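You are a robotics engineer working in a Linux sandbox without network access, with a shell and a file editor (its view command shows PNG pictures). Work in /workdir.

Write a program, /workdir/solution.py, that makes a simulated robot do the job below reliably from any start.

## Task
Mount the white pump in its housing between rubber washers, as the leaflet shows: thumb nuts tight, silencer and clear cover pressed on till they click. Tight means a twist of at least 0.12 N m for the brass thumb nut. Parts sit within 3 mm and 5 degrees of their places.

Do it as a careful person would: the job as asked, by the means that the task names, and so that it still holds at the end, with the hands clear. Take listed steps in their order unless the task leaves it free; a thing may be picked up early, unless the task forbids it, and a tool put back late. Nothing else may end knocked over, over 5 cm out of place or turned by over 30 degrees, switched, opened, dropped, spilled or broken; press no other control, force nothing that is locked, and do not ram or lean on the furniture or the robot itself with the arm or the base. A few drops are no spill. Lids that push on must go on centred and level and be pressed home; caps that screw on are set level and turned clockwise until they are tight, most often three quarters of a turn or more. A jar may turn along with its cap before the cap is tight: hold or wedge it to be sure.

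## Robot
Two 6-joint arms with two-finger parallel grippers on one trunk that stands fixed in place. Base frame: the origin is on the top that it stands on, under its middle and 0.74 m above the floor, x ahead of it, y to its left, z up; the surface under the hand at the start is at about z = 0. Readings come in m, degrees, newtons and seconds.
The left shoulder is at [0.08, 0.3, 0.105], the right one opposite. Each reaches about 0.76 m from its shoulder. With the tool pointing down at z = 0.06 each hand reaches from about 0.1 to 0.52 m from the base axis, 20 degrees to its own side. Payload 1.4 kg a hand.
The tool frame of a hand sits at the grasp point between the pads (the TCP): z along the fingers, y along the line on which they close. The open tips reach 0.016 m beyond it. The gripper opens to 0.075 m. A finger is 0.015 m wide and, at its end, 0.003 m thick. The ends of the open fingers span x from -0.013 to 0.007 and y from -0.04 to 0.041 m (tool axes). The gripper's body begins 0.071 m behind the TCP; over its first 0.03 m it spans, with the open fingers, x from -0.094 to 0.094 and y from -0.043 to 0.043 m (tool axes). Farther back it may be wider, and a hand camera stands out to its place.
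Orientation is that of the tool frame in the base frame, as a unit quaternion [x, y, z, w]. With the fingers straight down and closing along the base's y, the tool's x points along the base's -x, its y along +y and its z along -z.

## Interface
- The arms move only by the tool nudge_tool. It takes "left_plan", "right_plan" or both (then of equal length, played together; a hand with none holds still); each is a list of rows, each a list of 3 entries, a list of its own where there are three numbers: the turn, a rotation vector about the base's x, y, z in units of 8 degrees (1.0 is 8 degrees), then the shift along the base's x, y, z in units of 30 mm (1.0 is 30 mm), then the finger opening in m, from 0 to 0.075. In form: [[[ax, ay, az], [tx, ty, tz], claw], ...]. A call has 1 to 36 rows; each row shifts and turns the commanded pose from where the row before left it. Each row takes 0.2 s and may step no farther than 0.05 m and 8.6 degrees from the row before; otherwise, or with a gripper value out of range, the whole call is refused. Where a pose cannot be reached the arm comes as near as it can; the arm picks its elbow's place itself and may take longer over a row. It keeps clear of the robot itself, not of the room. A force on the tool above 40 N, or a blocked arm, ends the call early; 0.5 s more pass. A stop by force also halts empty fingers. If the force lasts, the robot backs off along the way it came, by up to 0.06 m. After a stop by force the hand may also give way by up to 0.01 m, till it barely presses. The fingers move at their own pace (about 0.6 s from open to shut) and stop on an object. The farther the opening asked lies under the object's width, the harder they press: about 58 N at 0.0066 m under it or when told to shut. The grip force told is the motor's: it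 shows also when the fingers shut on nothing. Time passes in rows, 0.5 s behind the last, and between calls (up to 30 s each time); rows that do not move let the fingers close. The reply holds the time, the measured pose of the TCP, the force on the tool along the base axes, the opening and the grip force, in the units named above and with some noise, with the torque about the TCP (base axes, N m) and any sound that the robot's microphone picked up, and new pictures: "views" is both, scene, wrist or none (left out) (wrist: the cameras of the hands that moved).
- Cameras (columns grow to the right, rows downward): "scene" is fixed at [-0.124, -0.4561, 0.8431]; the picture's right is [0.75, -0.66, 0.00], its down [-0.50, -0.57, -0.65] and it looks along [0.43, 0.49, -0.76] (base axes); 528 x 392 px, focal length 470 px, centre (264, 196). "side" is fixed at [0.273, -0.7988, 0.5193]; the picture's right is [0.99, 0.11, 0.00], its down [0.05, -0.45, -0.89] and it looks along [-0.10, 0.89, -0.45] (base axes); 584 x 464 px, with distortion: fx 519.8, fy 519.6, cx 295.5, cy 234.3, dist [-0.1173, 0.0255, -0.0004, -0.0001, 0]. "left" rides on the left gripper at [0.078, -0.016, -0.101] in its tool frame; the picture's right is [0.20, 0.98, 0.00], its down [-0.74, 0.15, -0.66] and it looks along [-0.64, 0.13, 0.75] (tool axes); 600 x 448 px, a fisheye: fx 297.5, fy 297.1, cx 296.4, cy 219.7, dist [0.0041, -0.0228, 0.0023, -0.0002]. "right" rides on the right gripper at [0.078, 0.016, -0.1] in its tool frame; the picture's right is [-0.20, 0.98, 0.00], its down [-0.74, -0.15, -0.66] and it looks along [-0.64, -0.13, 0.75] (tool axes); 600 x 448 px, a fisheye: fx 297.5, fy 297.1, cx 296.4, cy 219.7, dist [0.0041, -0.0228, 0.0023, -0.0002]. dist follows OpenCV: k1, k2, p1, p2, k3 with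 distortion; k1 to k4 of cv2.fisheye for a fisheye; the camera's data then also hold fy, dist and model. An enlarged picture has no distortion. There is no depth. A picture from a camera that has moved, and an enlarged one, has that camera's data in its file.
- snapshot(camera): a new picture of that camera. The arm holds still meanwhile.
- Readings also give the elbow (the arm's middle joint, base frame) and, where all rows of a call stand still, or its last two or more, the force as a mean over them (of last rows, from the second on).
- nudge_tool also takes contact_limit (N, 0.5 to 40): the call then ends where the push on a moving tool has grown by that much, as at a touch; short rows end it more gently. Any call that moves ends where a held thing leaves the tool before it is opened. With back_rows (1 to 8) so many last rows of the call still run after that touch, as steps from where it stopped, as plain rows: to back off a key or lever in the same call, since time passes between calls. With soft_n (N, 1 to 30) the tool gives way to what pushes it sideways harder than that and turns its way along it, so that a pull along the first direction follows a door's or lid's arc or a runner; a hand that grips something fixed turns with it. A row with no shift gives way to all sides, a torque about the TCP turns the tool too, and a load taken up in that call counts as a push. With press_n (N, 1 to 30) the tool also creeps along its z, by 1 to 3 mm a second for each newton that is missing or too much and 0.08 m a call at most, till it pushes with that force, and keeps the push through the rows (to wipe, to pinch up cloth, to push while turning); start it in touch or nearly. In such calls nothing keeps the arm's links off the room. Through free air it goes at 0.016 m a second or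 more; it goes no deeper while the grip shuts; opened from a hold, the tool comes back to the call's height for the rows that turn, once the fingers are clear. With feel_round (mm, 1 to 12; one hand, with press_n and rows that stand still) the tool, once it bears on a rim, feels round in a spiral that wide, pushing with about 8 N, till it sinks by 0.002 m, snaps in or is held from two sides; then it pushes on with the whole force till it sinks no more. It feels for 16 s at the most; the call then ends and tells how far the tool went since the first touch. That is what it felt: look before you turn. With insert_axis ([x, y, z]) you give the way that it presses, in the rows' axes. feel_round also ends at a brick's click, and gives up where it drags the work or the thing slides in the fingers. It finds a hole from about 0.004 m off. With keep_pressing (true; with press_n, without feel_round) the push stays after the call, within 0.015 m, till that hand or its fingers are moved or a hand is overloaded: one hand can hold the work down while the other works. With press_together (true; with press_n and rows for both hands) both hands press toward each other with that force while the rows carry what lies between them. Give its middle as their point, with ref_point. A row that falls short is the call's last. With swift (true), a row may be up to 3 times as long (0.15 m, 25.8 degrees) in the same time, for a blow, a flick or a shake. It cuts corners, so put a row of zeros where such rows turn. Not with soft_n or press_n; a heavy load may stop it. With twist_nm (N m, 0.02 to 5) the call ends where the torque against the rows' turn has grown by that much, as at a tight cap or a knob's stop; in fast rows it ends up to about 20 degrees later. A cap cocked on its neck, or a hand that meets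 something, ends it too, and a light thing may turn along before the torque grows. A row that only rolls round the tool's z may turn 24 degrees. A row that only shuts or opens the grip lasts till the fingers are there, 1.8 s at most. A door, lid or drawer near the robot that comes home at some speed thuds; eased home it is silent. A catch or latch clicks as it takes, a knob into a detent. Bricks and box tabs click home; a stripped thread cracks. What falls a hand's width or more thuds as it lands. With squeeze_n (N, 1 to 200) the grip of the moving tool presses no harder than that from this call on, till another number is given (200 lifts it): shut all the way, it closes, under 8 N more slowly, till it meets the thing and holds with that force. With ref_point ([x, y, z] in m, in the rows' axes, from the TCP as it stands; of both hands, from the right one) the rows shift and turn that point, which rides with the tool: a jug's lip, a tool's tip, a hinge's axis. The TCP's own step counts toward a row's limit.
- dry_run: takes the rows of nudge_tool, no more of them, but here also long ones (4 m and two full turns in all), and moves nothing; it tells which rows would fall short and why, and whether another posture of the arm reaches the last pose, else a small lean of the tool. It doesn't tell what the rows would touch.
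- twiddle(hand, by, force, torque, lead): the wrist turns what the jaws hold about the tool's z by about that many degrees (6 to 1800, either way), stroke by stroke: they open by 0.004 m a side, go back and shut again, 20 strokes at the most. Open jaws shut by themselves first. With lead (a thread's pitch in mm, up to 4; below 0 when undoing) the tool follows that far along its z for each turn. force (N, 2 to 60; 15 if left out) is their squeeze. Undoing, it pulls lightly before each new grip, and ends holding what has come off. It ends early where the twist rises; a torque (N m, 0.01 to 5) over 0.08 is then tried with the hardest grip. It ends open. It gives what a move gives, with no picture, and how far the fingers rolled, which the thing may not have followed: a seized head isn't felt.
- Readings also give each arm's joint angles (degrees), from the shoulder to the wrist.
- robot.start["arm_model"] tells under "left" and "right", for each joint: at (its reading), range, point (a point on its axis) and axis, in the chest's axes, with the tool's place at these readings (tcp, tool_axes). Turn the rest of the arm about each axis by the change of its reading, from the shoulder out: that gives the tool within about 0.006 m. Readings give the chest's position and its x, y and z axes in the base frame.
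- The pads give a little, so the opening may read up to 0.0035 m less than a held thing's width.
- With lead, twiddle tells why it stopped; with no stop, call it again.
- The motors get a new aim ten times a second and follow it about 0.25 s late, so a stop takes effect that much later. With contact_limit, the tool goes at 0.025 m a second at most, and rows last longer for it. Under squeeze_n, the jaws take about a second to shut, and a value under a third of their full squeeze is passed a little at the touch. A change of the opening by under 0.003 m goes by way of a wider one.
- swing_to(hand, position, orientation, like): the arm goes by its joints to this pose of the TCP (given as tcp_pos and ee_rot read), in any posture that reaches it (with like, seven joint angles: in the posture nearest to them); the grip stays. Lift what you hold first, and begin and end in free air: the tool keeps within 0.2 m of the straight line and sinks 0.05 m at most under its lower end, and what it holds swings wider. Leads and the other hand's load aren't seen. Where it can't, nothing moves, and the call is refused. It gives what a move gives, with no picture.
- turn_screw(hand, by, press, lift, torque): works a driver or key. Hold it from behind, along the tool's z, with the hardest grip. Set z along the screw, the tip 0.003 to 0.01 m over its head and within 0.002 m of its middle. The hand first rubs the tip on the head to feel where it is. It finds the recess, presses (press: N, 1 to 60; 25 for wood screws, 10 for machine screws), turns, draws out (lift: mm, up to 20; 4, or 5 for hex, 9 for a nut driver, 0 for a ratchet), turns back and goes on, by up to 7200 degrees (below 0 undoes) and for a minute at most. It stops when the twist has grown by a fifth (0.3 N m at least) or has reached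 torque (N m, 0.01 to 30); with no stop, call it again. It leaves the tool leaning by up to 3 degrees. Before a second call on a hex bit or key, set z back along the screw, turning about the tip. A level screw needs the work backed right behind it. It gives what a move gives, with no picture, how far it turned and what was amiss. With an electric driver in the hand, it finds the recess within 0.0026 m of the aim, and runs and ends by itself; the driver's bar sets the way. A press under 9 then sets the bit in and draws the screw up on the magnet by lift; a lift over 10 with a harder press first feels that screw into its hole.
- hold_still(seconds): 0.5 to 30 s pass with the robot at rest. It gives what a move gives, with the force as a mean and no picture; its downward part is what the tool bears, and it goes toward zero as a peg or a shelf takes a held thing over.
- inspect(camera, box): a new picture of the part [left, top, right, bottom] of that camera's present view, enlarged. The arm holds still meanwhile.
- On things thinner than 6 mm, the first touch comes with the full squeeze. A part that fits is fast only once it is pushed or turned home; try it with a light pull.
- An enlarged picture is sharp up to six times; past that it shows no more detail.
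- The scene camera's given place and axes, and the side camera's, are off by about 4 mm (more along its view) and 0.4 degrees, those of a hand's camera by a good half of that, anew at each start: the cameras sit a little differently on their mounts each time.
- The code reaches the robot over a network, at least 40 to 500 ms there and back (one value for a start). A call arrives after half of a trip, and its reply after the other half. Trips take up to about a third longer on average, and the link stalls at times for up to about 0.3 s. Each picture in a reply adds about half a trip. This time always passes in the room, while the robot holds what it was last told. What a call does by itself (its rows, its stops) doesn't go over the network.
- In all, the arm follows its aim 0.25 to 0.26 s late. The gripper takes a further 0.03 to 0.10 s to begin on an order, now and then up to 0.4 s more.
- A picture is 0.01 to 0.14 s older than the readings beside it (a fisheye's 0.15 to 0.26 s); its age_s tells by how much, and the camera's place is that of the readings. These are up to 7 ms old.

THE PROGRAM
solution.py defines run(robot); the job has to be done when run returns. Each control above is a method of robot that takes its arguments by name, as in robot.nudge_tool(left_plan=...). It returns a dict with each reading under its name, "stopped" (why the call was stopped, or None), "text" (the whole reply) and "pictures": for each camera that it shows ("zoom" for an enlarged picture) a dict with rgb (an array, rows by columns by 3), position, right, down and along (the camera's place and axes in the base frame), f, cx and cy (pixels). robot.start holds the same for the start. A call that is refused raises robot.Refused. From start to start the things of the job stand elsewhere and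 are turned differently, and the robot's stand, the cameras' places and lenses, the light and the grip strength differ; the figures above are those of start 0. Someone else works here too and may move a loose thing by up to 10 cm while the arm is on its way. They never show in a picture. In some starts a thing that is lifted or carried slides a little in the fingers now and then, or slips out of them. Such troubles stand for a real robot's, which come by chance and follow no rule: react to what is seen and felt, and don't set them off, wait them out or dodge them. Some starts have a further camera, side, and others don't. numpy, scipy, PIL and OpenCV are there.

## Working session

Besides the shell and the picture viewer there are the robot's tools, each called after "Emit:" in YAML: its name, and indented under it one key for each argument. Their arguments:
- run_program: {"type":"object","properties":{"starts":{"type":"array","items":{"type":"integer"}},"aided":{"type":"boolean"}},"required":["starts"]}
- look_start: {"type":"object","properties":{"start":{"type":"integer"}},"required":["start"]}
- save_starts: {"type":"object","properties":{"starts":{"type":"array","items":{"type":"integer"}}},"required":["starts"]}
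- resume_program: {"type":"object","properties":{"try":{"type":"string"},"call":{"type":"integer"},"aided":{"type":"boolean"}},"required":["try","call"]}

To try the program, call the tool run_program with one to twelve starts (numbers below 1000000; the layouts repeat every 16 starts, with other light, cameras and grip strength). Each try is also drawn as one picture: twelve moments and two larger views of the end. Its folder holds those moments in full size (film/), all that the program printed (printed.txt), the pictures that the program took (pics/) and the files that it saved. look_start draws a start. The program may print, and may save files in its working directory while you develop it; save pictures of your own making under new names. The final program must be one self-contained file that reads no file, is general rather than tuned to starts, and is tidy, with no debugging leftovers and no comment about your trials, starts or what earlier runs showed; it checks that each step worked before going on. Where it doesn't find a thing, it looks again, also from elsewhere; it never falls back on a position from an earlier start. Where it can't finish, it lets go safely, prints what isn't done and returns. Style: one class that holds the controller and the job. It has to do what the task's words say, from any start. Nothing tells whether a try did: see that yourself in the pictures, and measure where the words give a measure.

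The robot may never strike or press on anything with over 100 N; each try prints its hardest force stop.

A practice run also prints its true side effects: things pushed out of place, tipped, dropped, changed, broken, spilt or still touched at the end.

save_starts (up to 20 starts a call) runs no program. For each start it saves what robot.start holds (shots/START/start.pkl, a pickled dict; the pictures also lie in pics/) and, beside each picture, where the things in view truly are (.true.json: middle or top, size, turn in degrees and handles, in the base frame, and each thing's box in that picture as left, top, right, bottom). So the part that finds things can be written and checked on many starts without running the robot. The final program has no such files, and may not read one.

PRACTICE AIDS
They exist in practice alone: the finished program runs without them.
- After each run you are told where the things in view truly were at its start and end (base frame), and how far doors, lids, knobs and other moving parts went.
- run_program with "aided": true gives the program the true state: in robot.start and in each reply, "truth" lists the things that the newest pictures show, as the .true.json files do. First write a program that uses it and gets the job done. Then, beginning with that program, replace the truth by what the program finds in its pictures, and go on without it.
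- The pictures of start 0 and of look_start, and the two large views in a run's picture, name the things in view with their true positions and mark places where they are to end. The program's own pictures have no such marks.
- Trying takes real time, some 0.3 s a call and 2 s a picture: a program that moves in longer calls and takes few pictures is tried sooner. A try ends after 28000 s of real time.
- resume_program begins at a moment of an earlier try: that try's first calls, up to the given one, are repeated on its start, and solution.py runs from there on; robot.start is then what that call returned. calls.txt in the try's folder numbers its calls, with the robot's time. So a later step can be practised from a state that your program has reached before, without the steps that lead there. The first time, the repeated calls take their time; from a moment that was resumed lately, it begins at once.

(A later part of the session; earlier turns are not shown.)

View /workdir/runs/039_start202/film.png

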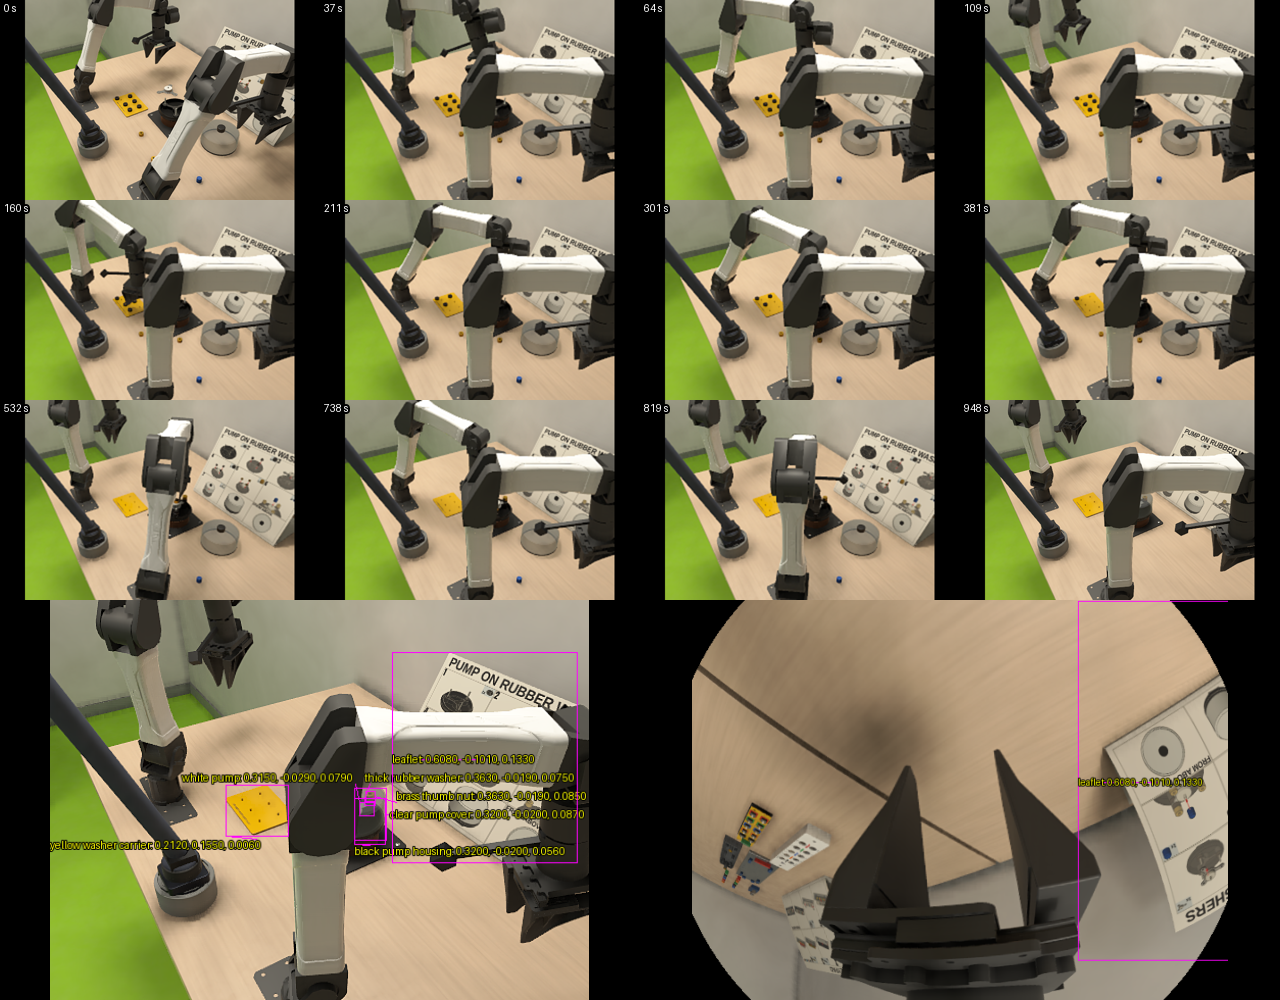

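View /workdir/runs/039_start205/film.png

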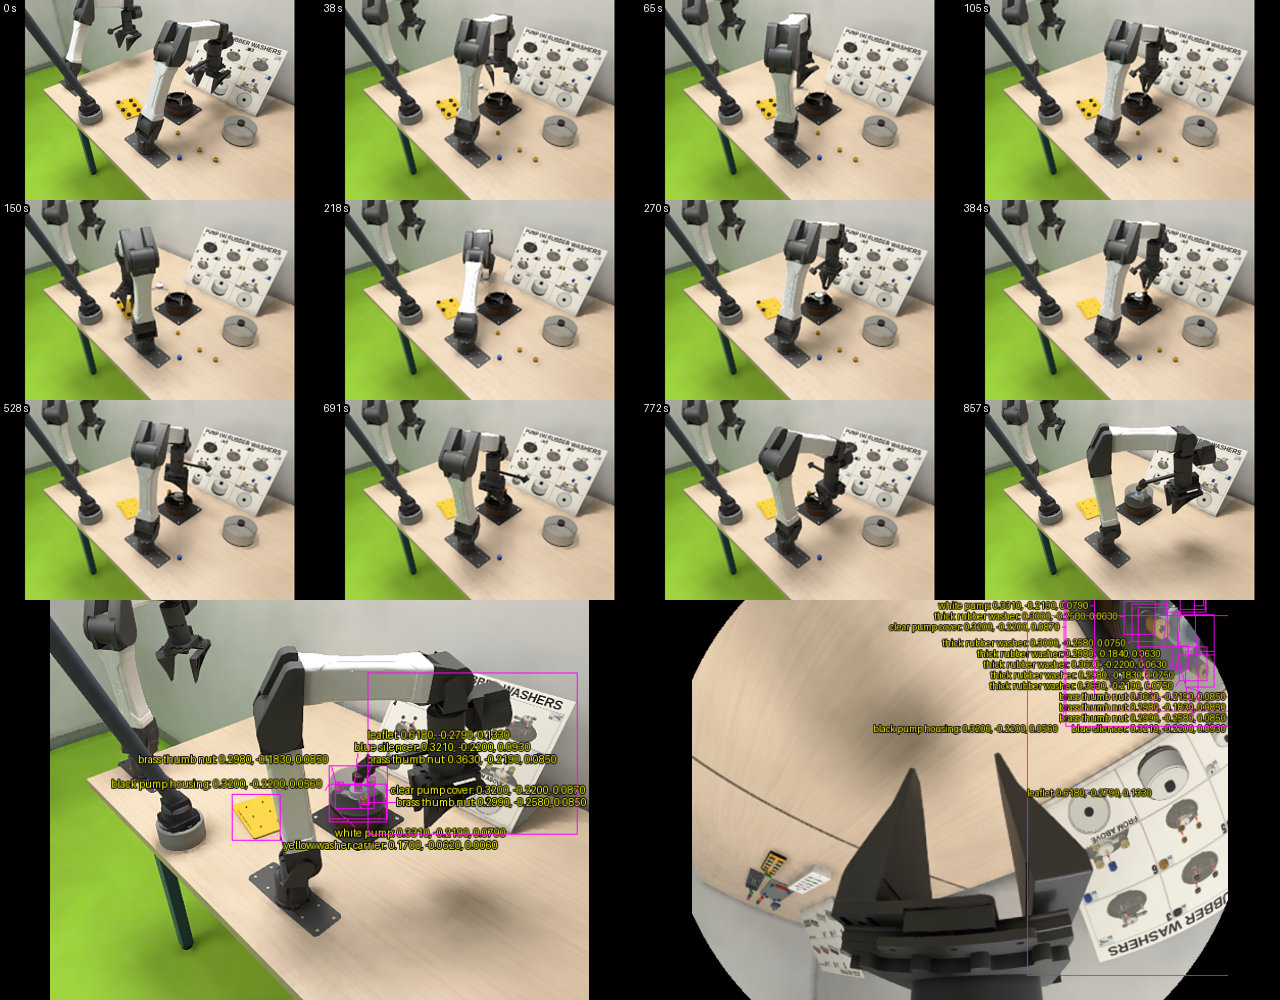

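```bash
cd /workdir && for s in 202 205; do echo == $s; ls runs/039_start$s/pics | grep -v json | tr '\n' ' ' | cut -c1-2600; echo; done; awk '$2>195 && $2<300' runs/039_start202/calls.txt | tr '\n' ';' | cut -c1-2500; echo; awk '$2>195 && $2<275' runs/039_start205/calls.txt | tr '\n' ';' | cut -c1-2500
```

```text
== 202
000_left.png 000_right.png 000_scene.png 000_side.png 001_zoom.png 002_zoom.png 008_right.png 009_zoom.png 012_zoom.png 014_zoom.png 017_zoom.png 019_zoom.png 024_zoom.png 026_zoom.png 029_zoom.png 031_zoom.png 035_left.png 036_zoom.png 037_zoom.png 038_zoom.png 039_zoom.png 040_zoom.png 041_zoom.png 042_zoom.png 044_zoom.png 045_zoom.png 046_zoom.png 047_zoom.png 048_zoom.png 049_zoom.png 050_zoom.png 051_zoom.png 053_zoom.png 056_left.png 058_zoom.png 059_zoom.png 060_zoom.png 061_zoom.png 062_zoom.png 063_zoom.png 064_zoom.png 069_left.png 070_zoom.png 071_zoom.png 076_left.png 077_zoom.png 078_zoom.png 082_left.png 083_zoom.png 089_zoom.png 091_zoom.png 096_zoom.png 098_zoom.png 103_zoom.png 105_zoom.png 107_zoom.png 114_zoom.png 119_zoom.png 121_zoom.png 125_zoom.png 128_zoom.png 130_zoom.png 134_zoom.png 136_zoom.png 143_zoom.png 146_zoom.png 148_zoom.png 152_zoom.png 155_zoom.png 159_zoom.png 168_zoom.png 171_zoom.png 173_zoom.png 178_zoom.png 184_left.png 185_zoom.png 188_zoom.png 190_zoom.png 194_zoom.png 198_zoom.png 202_zoom.png 206_zoom.png 213_zoom.png 218_zoom.png 220_zoom.png 225_zoom.png 227_zoom.png 232_zoom.png 236_zoom.png 242_zoom.png 248_zoom.png 250_zoom.png 254_zoom.png 257_zoom.png 259_zoom.png 265_zoom.png 272_zoom.png 275_zoom.png 279_zoom.png 281_zoom.png 285_zoom.png 292_zoom.png 295_zoom.png 297_zoom.png 302_zoom.png 304_zoom.png 308_zoom.png 313_zoom.png 317_zoom.png 319_zoom.png 324_zoom.png 326_zoom.png 330_zoom.png 334_zoom.png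 340_zoom.png 345_zoom.png 347_zoom.png 351_zoom.png 354_zoom.png 358_zoom.png 362_zoom.png 364_zoom.png 367_zoom.png 372_zoom.png 374_zoom.png 379_zoom.png 382_zoom.png 385_zoom.png 396_zoom.png 410_zoom.png 418_zoom.png 424_zoom.png 428_zoom.png 430_zoom.png 433_zoom.png 446_zoom.png 457_zoom.png 466_zoom.png 472_zoom.png 476_zoom.png 479_zoom.png 482_zoom.png 493_zoom.png 505_zoom.png 514_zoom.png 523_zoom.png 525_zoom.png 530_zoom.png 532_zoom.png 534_zoom.png 539_zoom.png 542_zoom.png 544_zoom.png 549_zoom.png 551_zoom.png 554_zoom.png 561_zoom.png 

== 205
000_left.png 000_right.png 000_scene.png 000_side.png 001_zoom.png 002_zoom.png 008_left.png 009_zoom.png 012_zoom.png 014_zoom.png 017_zoom.png 021_zoom.png 024_zoom.png 026_zoom.png 029_zoom.png 033_right.png 034_zoom.png 035_zoom.png 036_zoom.png 037_zoom.png 038_zoom.png 039_zoom.png 040_zoom.png 042_zoom.png 043_zoom.png 044_zoom.png 045_zoom.png 046_zoom.png 047_zoom.png 051_right.png 052_zoom.png 053_zoom.png 054_zoom.png 055_zoom.png 056_zoom.png 058_zoom.png 059_zoom.png 060_zoom.png 064_right.png 065_zoom.png 068_zoom.png 070_zoom.png 076_zoom.png 079_zoom.png 083_zoom.png 091_zoom.png 094_zoom.png 096_zoom.png 101_zoom.png 104_zoom.png 106_zoom.png 113_zoom.png 118_zoom.png 120_zoom.png 125_zoom.png 127_zoom.png 132_zoom.png 140_zoom.png 143_zoom.png 146_right.png 147_zoom.png 148_zoom.png 151_zoom.png 155_zoom.png 162_zoom.png 164_zoom.png 169_zoom.png 172_zoom.png 180_zoom.png 182_zoom.png 184_zoom.png 191_zoom.png 193_zoom.png 198_zoom.png 206_zoom.png 208_zoom.png 210_zoom.png 214_zoom.png 217_zoom.png 221_zoom.png 225_zoom.png 232_zoom.png 234_zoom.png 236_zoom.png 240_zoom.png 243_zoom.png 246_zoom.png 252_zoom.png 259_zoom.png 261_zoom.png 265_zoom.png 267_zoom.png 271_zoom.png 276_zoom.png 281_zoom.png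 284_zoom.png 286_zoom.png 293_zoom.png 295_zoom.png 299_zoom.png 304_zoom.png 309_zoom.png 311_zoom.png 313_zoom.png 320_zoom.png 322_zoom.png 324_zoom.png 329_zoom.png 331_zoom.png 336_zoom.png 339_zoom.png 342_zoom.png 353_zoom.png 367_zoom.png 376_zoom.png 379_zoom.png 383_zoom.png 387_zoom.png 390_zoom.png 403_zoom.png 415_zoom.png 423_zoom.png 426_zoom.png 428_zoom.png 430_zoom.png 436_zoom.png 447_zoom.png 456_zoom.png 466_zoom.png 477_zoom.png 479_zoom.png 484_zoom.png 486_zoom.png 489_zoom.png 495_zoom.png 497_zoom.png 499_zoom.png 505_zoom.png 507_zoom.png 509_zoom.png 511_zoom.png 516_zoom.png 

120 196.7 s nudge_tool;121 196.9 s inspect;122 198.7 s nudge_tool;123 199.0 s inspect;124 200.5 s nudge_tool;125 203.1 s nudge_tool;126 204.9 s nudge_tool;127 205.2 s inspect;128 211.0 s nudge_tool;129 211.3 s inspect;130 212.8 s nudge_tool;131 213.9 s nudge_tool;132 215.1 s nudge_tool;133 215.4 s inspect;134 217.6 s nudge_tool;135 221.3 s nudge_tool;136 223.9 s nudge_tool;137 225.3 s nudge_tool;138 226.7 s nudge_tool;139 228.2 s nudge_tool;140 230.0 s nudge_tool;141 230.2 s inspect;142 236.9 s nudge_tool;143 237.2 s inspect;144 239.4 s nudge_tool;145 239.7 s inspect;146 241.4 s nudge_tool;147 242.5 s nudge_tool;148 245.2 s nudge_tool;149 246.9 s nudge_tool;150 247.2 s inspect;151 250.3 s nudge_tool;152 252.1 s hold_still;153 257.2 s nudge_tool;154 259.0 s nudge_tool;155 259.3 s snapshot;156 260.1 s inspect;157 268.1 s nudge_tool;158 268.3 s inspect;159 270.5 s nudge_tool;160 270.7 s inspect;161 272.4 s nudge_tool;162 274.7 s nudge_tool;163 276.5 s nudge_tool;164 276.8 s inspect;165 285.1 s nudge_tool;166 287.5 s nudge_tool;167 287.8 s inspect;168 289.8 s nudge_tool;169 290.9 s nudge_tool;170 292.1 s nudge_tool;171 292.4 s inspect;172 293.9 s nudge_tool;173 295.1 s nudge_tool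;174 296.3 s nudge_tool;175 296.6 s inspect;176 298.9 s nudge_tool;

119 195.4 s nudge_tool;120 195.7 s snapshot;121 196.6 s inspect;122 197.3 s inspect;123 206.2 s nudge_tool;124 206.5 s inspect;125 208.7 s nudge_tool;126 210.0 s nudge_tool;127 211.2 s nudge_tool;128 211.5 s inspect;129 213.2 s nudge_tool;130 214.4 s nudge_tool;131 215.7 s nudge_tool;132 218.2 s nudge_tool;133 220.0 s nudge_tool;134 220.3 s inspect;135 226.4 s nudge_tool;136 226.8 s inspect;137 228.7 s nudge_tool;138 229.9 s nudge_tool;139 231.2 s nudge_tool;140 231.5 s inspect;141 233.1 s nudge_tool;142 234.4 s nudge_tool;143 234.7 s inspect;144 237.2 s nudge_tool;145 239.2 s nudge_tool;146 240.6 s nudge_tool;147 242.0 s nudge_tool;148 243.7 s nudge_tool;149 245.5 s nudge_tool;150 245.8 s inspect;151 250.8 s nudge_tool;152 251.1 s inspect;153 253.0 s nudge_tool;154 253.3 s inspect;155 254.8 s nudge_tool;156 256.0 s nudge_tool;157 257.2 s nudge_tool;158 259.8 s nudge_tool;159 261.7 s nudge_tool;160 262.0 s inspect;161 267.2 s nudge_tool;162 267.5 s inspect;163 269.5 s nudge_tool;164 270.8 s nudge_tool;165 272.0 s nudge_tool;166 272.3 s inspect;167 274.7 s nudge_tool;
```

```bash
cd /workdir && python - <<'E'
import glob,cv2,numpy as np
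tiles=[]
for d in sorted(glob.glob('runs/039_*')):
    fs=sorted(f for f in glob.glob(d+'/pics/*') if not f.endswith('json'))
    import re
    fs.sort(key=lambda f:int(re.match(r'\d+',f.split('/')[-1])[0]))
    im=cv2.resize(cv2.imread(fs[-1]),(330,330),interpolation=cv2.INTER_AREA)
    cv2.putText(im,d[-3:],(5,20),0,0.7,(0,255,255),2); tiles.append(im)
cv2.imwrite('tmp/ends039.png',np.vstack([np.hstack(tiles[i:i+4]) for i in (0,4,8)]))
E
```

```text
(no output)
```

View /workdir/tmp/ends039.png

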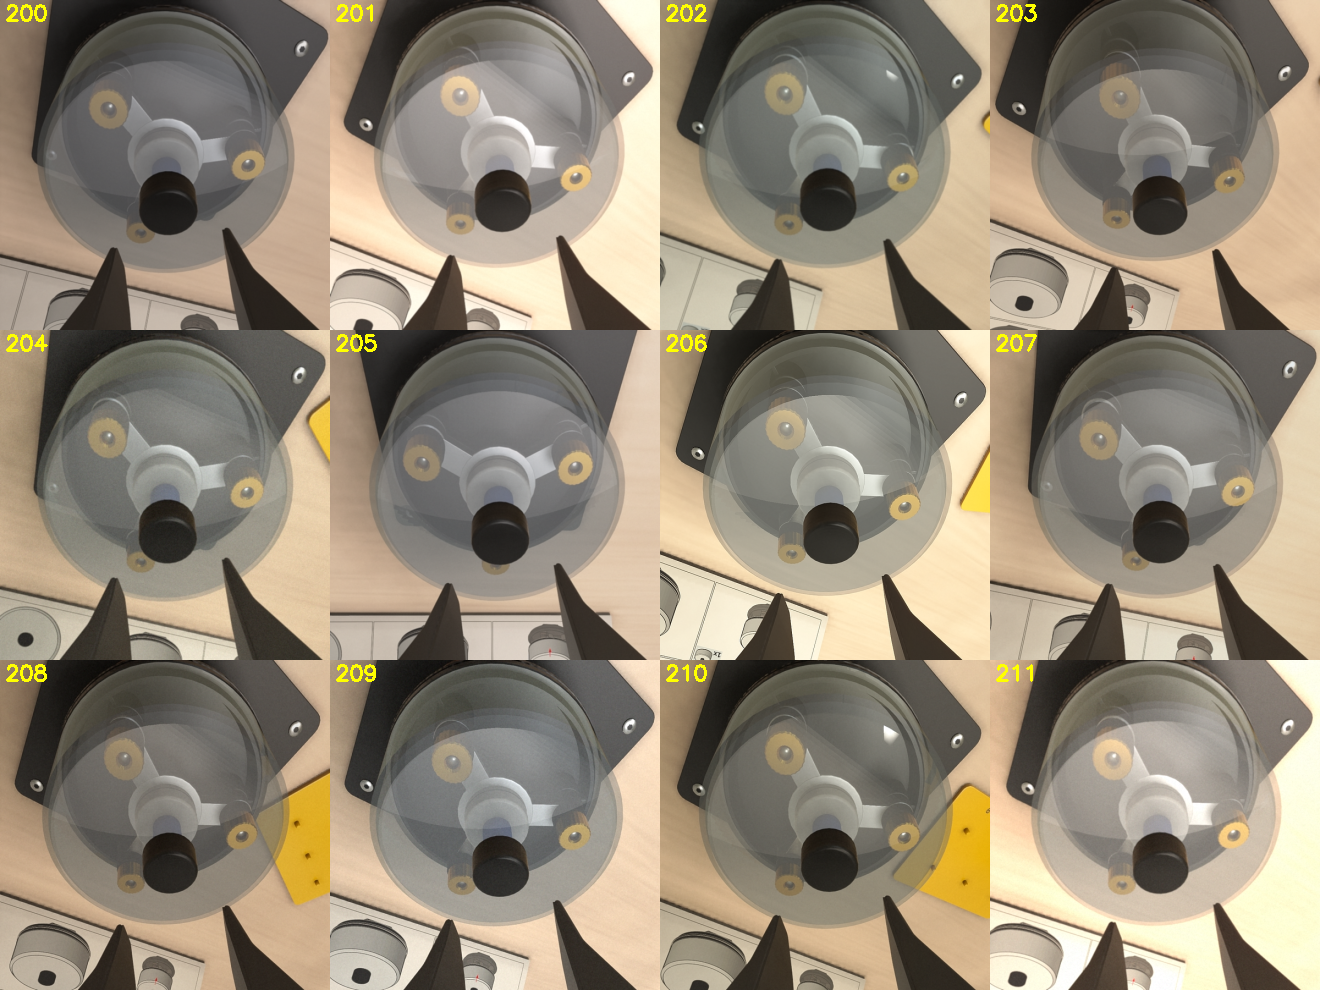

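```bash
cd /workdir && python - <<'E'
import cv2,numpy as np
rows=[]
for s,names in ((202,['171_zoom','178_zoom','184_left','185_zoom']),(205,['033_right','143_zoom','146_right','147_zoom'])):
    t=[]
    for n in names:
        im=cv2.imread(f'runs/039_start{s}/pics/{n}.png'); h,w=im.shape[:2]
        im=cv2.resize(im,(int(w*320/h),320),interpolation=cv2.INTER_AREA); cv2.putText(im,f'{s} {n}',(5,20),0,0.6,(0,0,255),2); t.append(im)
    r=np.hstack(t); rows.append(np.pad(r,((0,0),(0,1520-r.shape[1]),(0,0))))
cv2.imwrite('tmp/pump039.png',np.vstack(rows))
E
```

```text
(no output)
```

View /workdir/tmp/pump039.png

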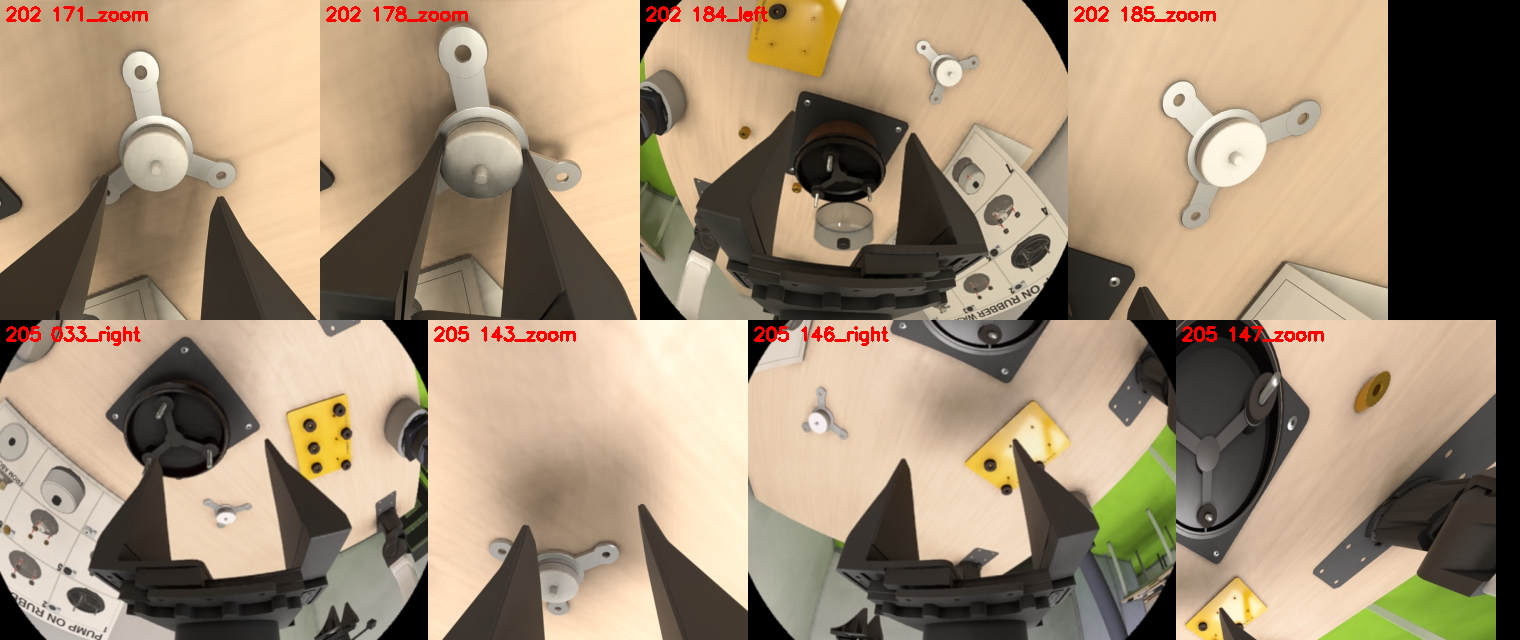

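```bash
cd /workdir; md5sum solution.py
```

```text
237b758fb7657dde50a4728cbc5d6d93  solution.py
```

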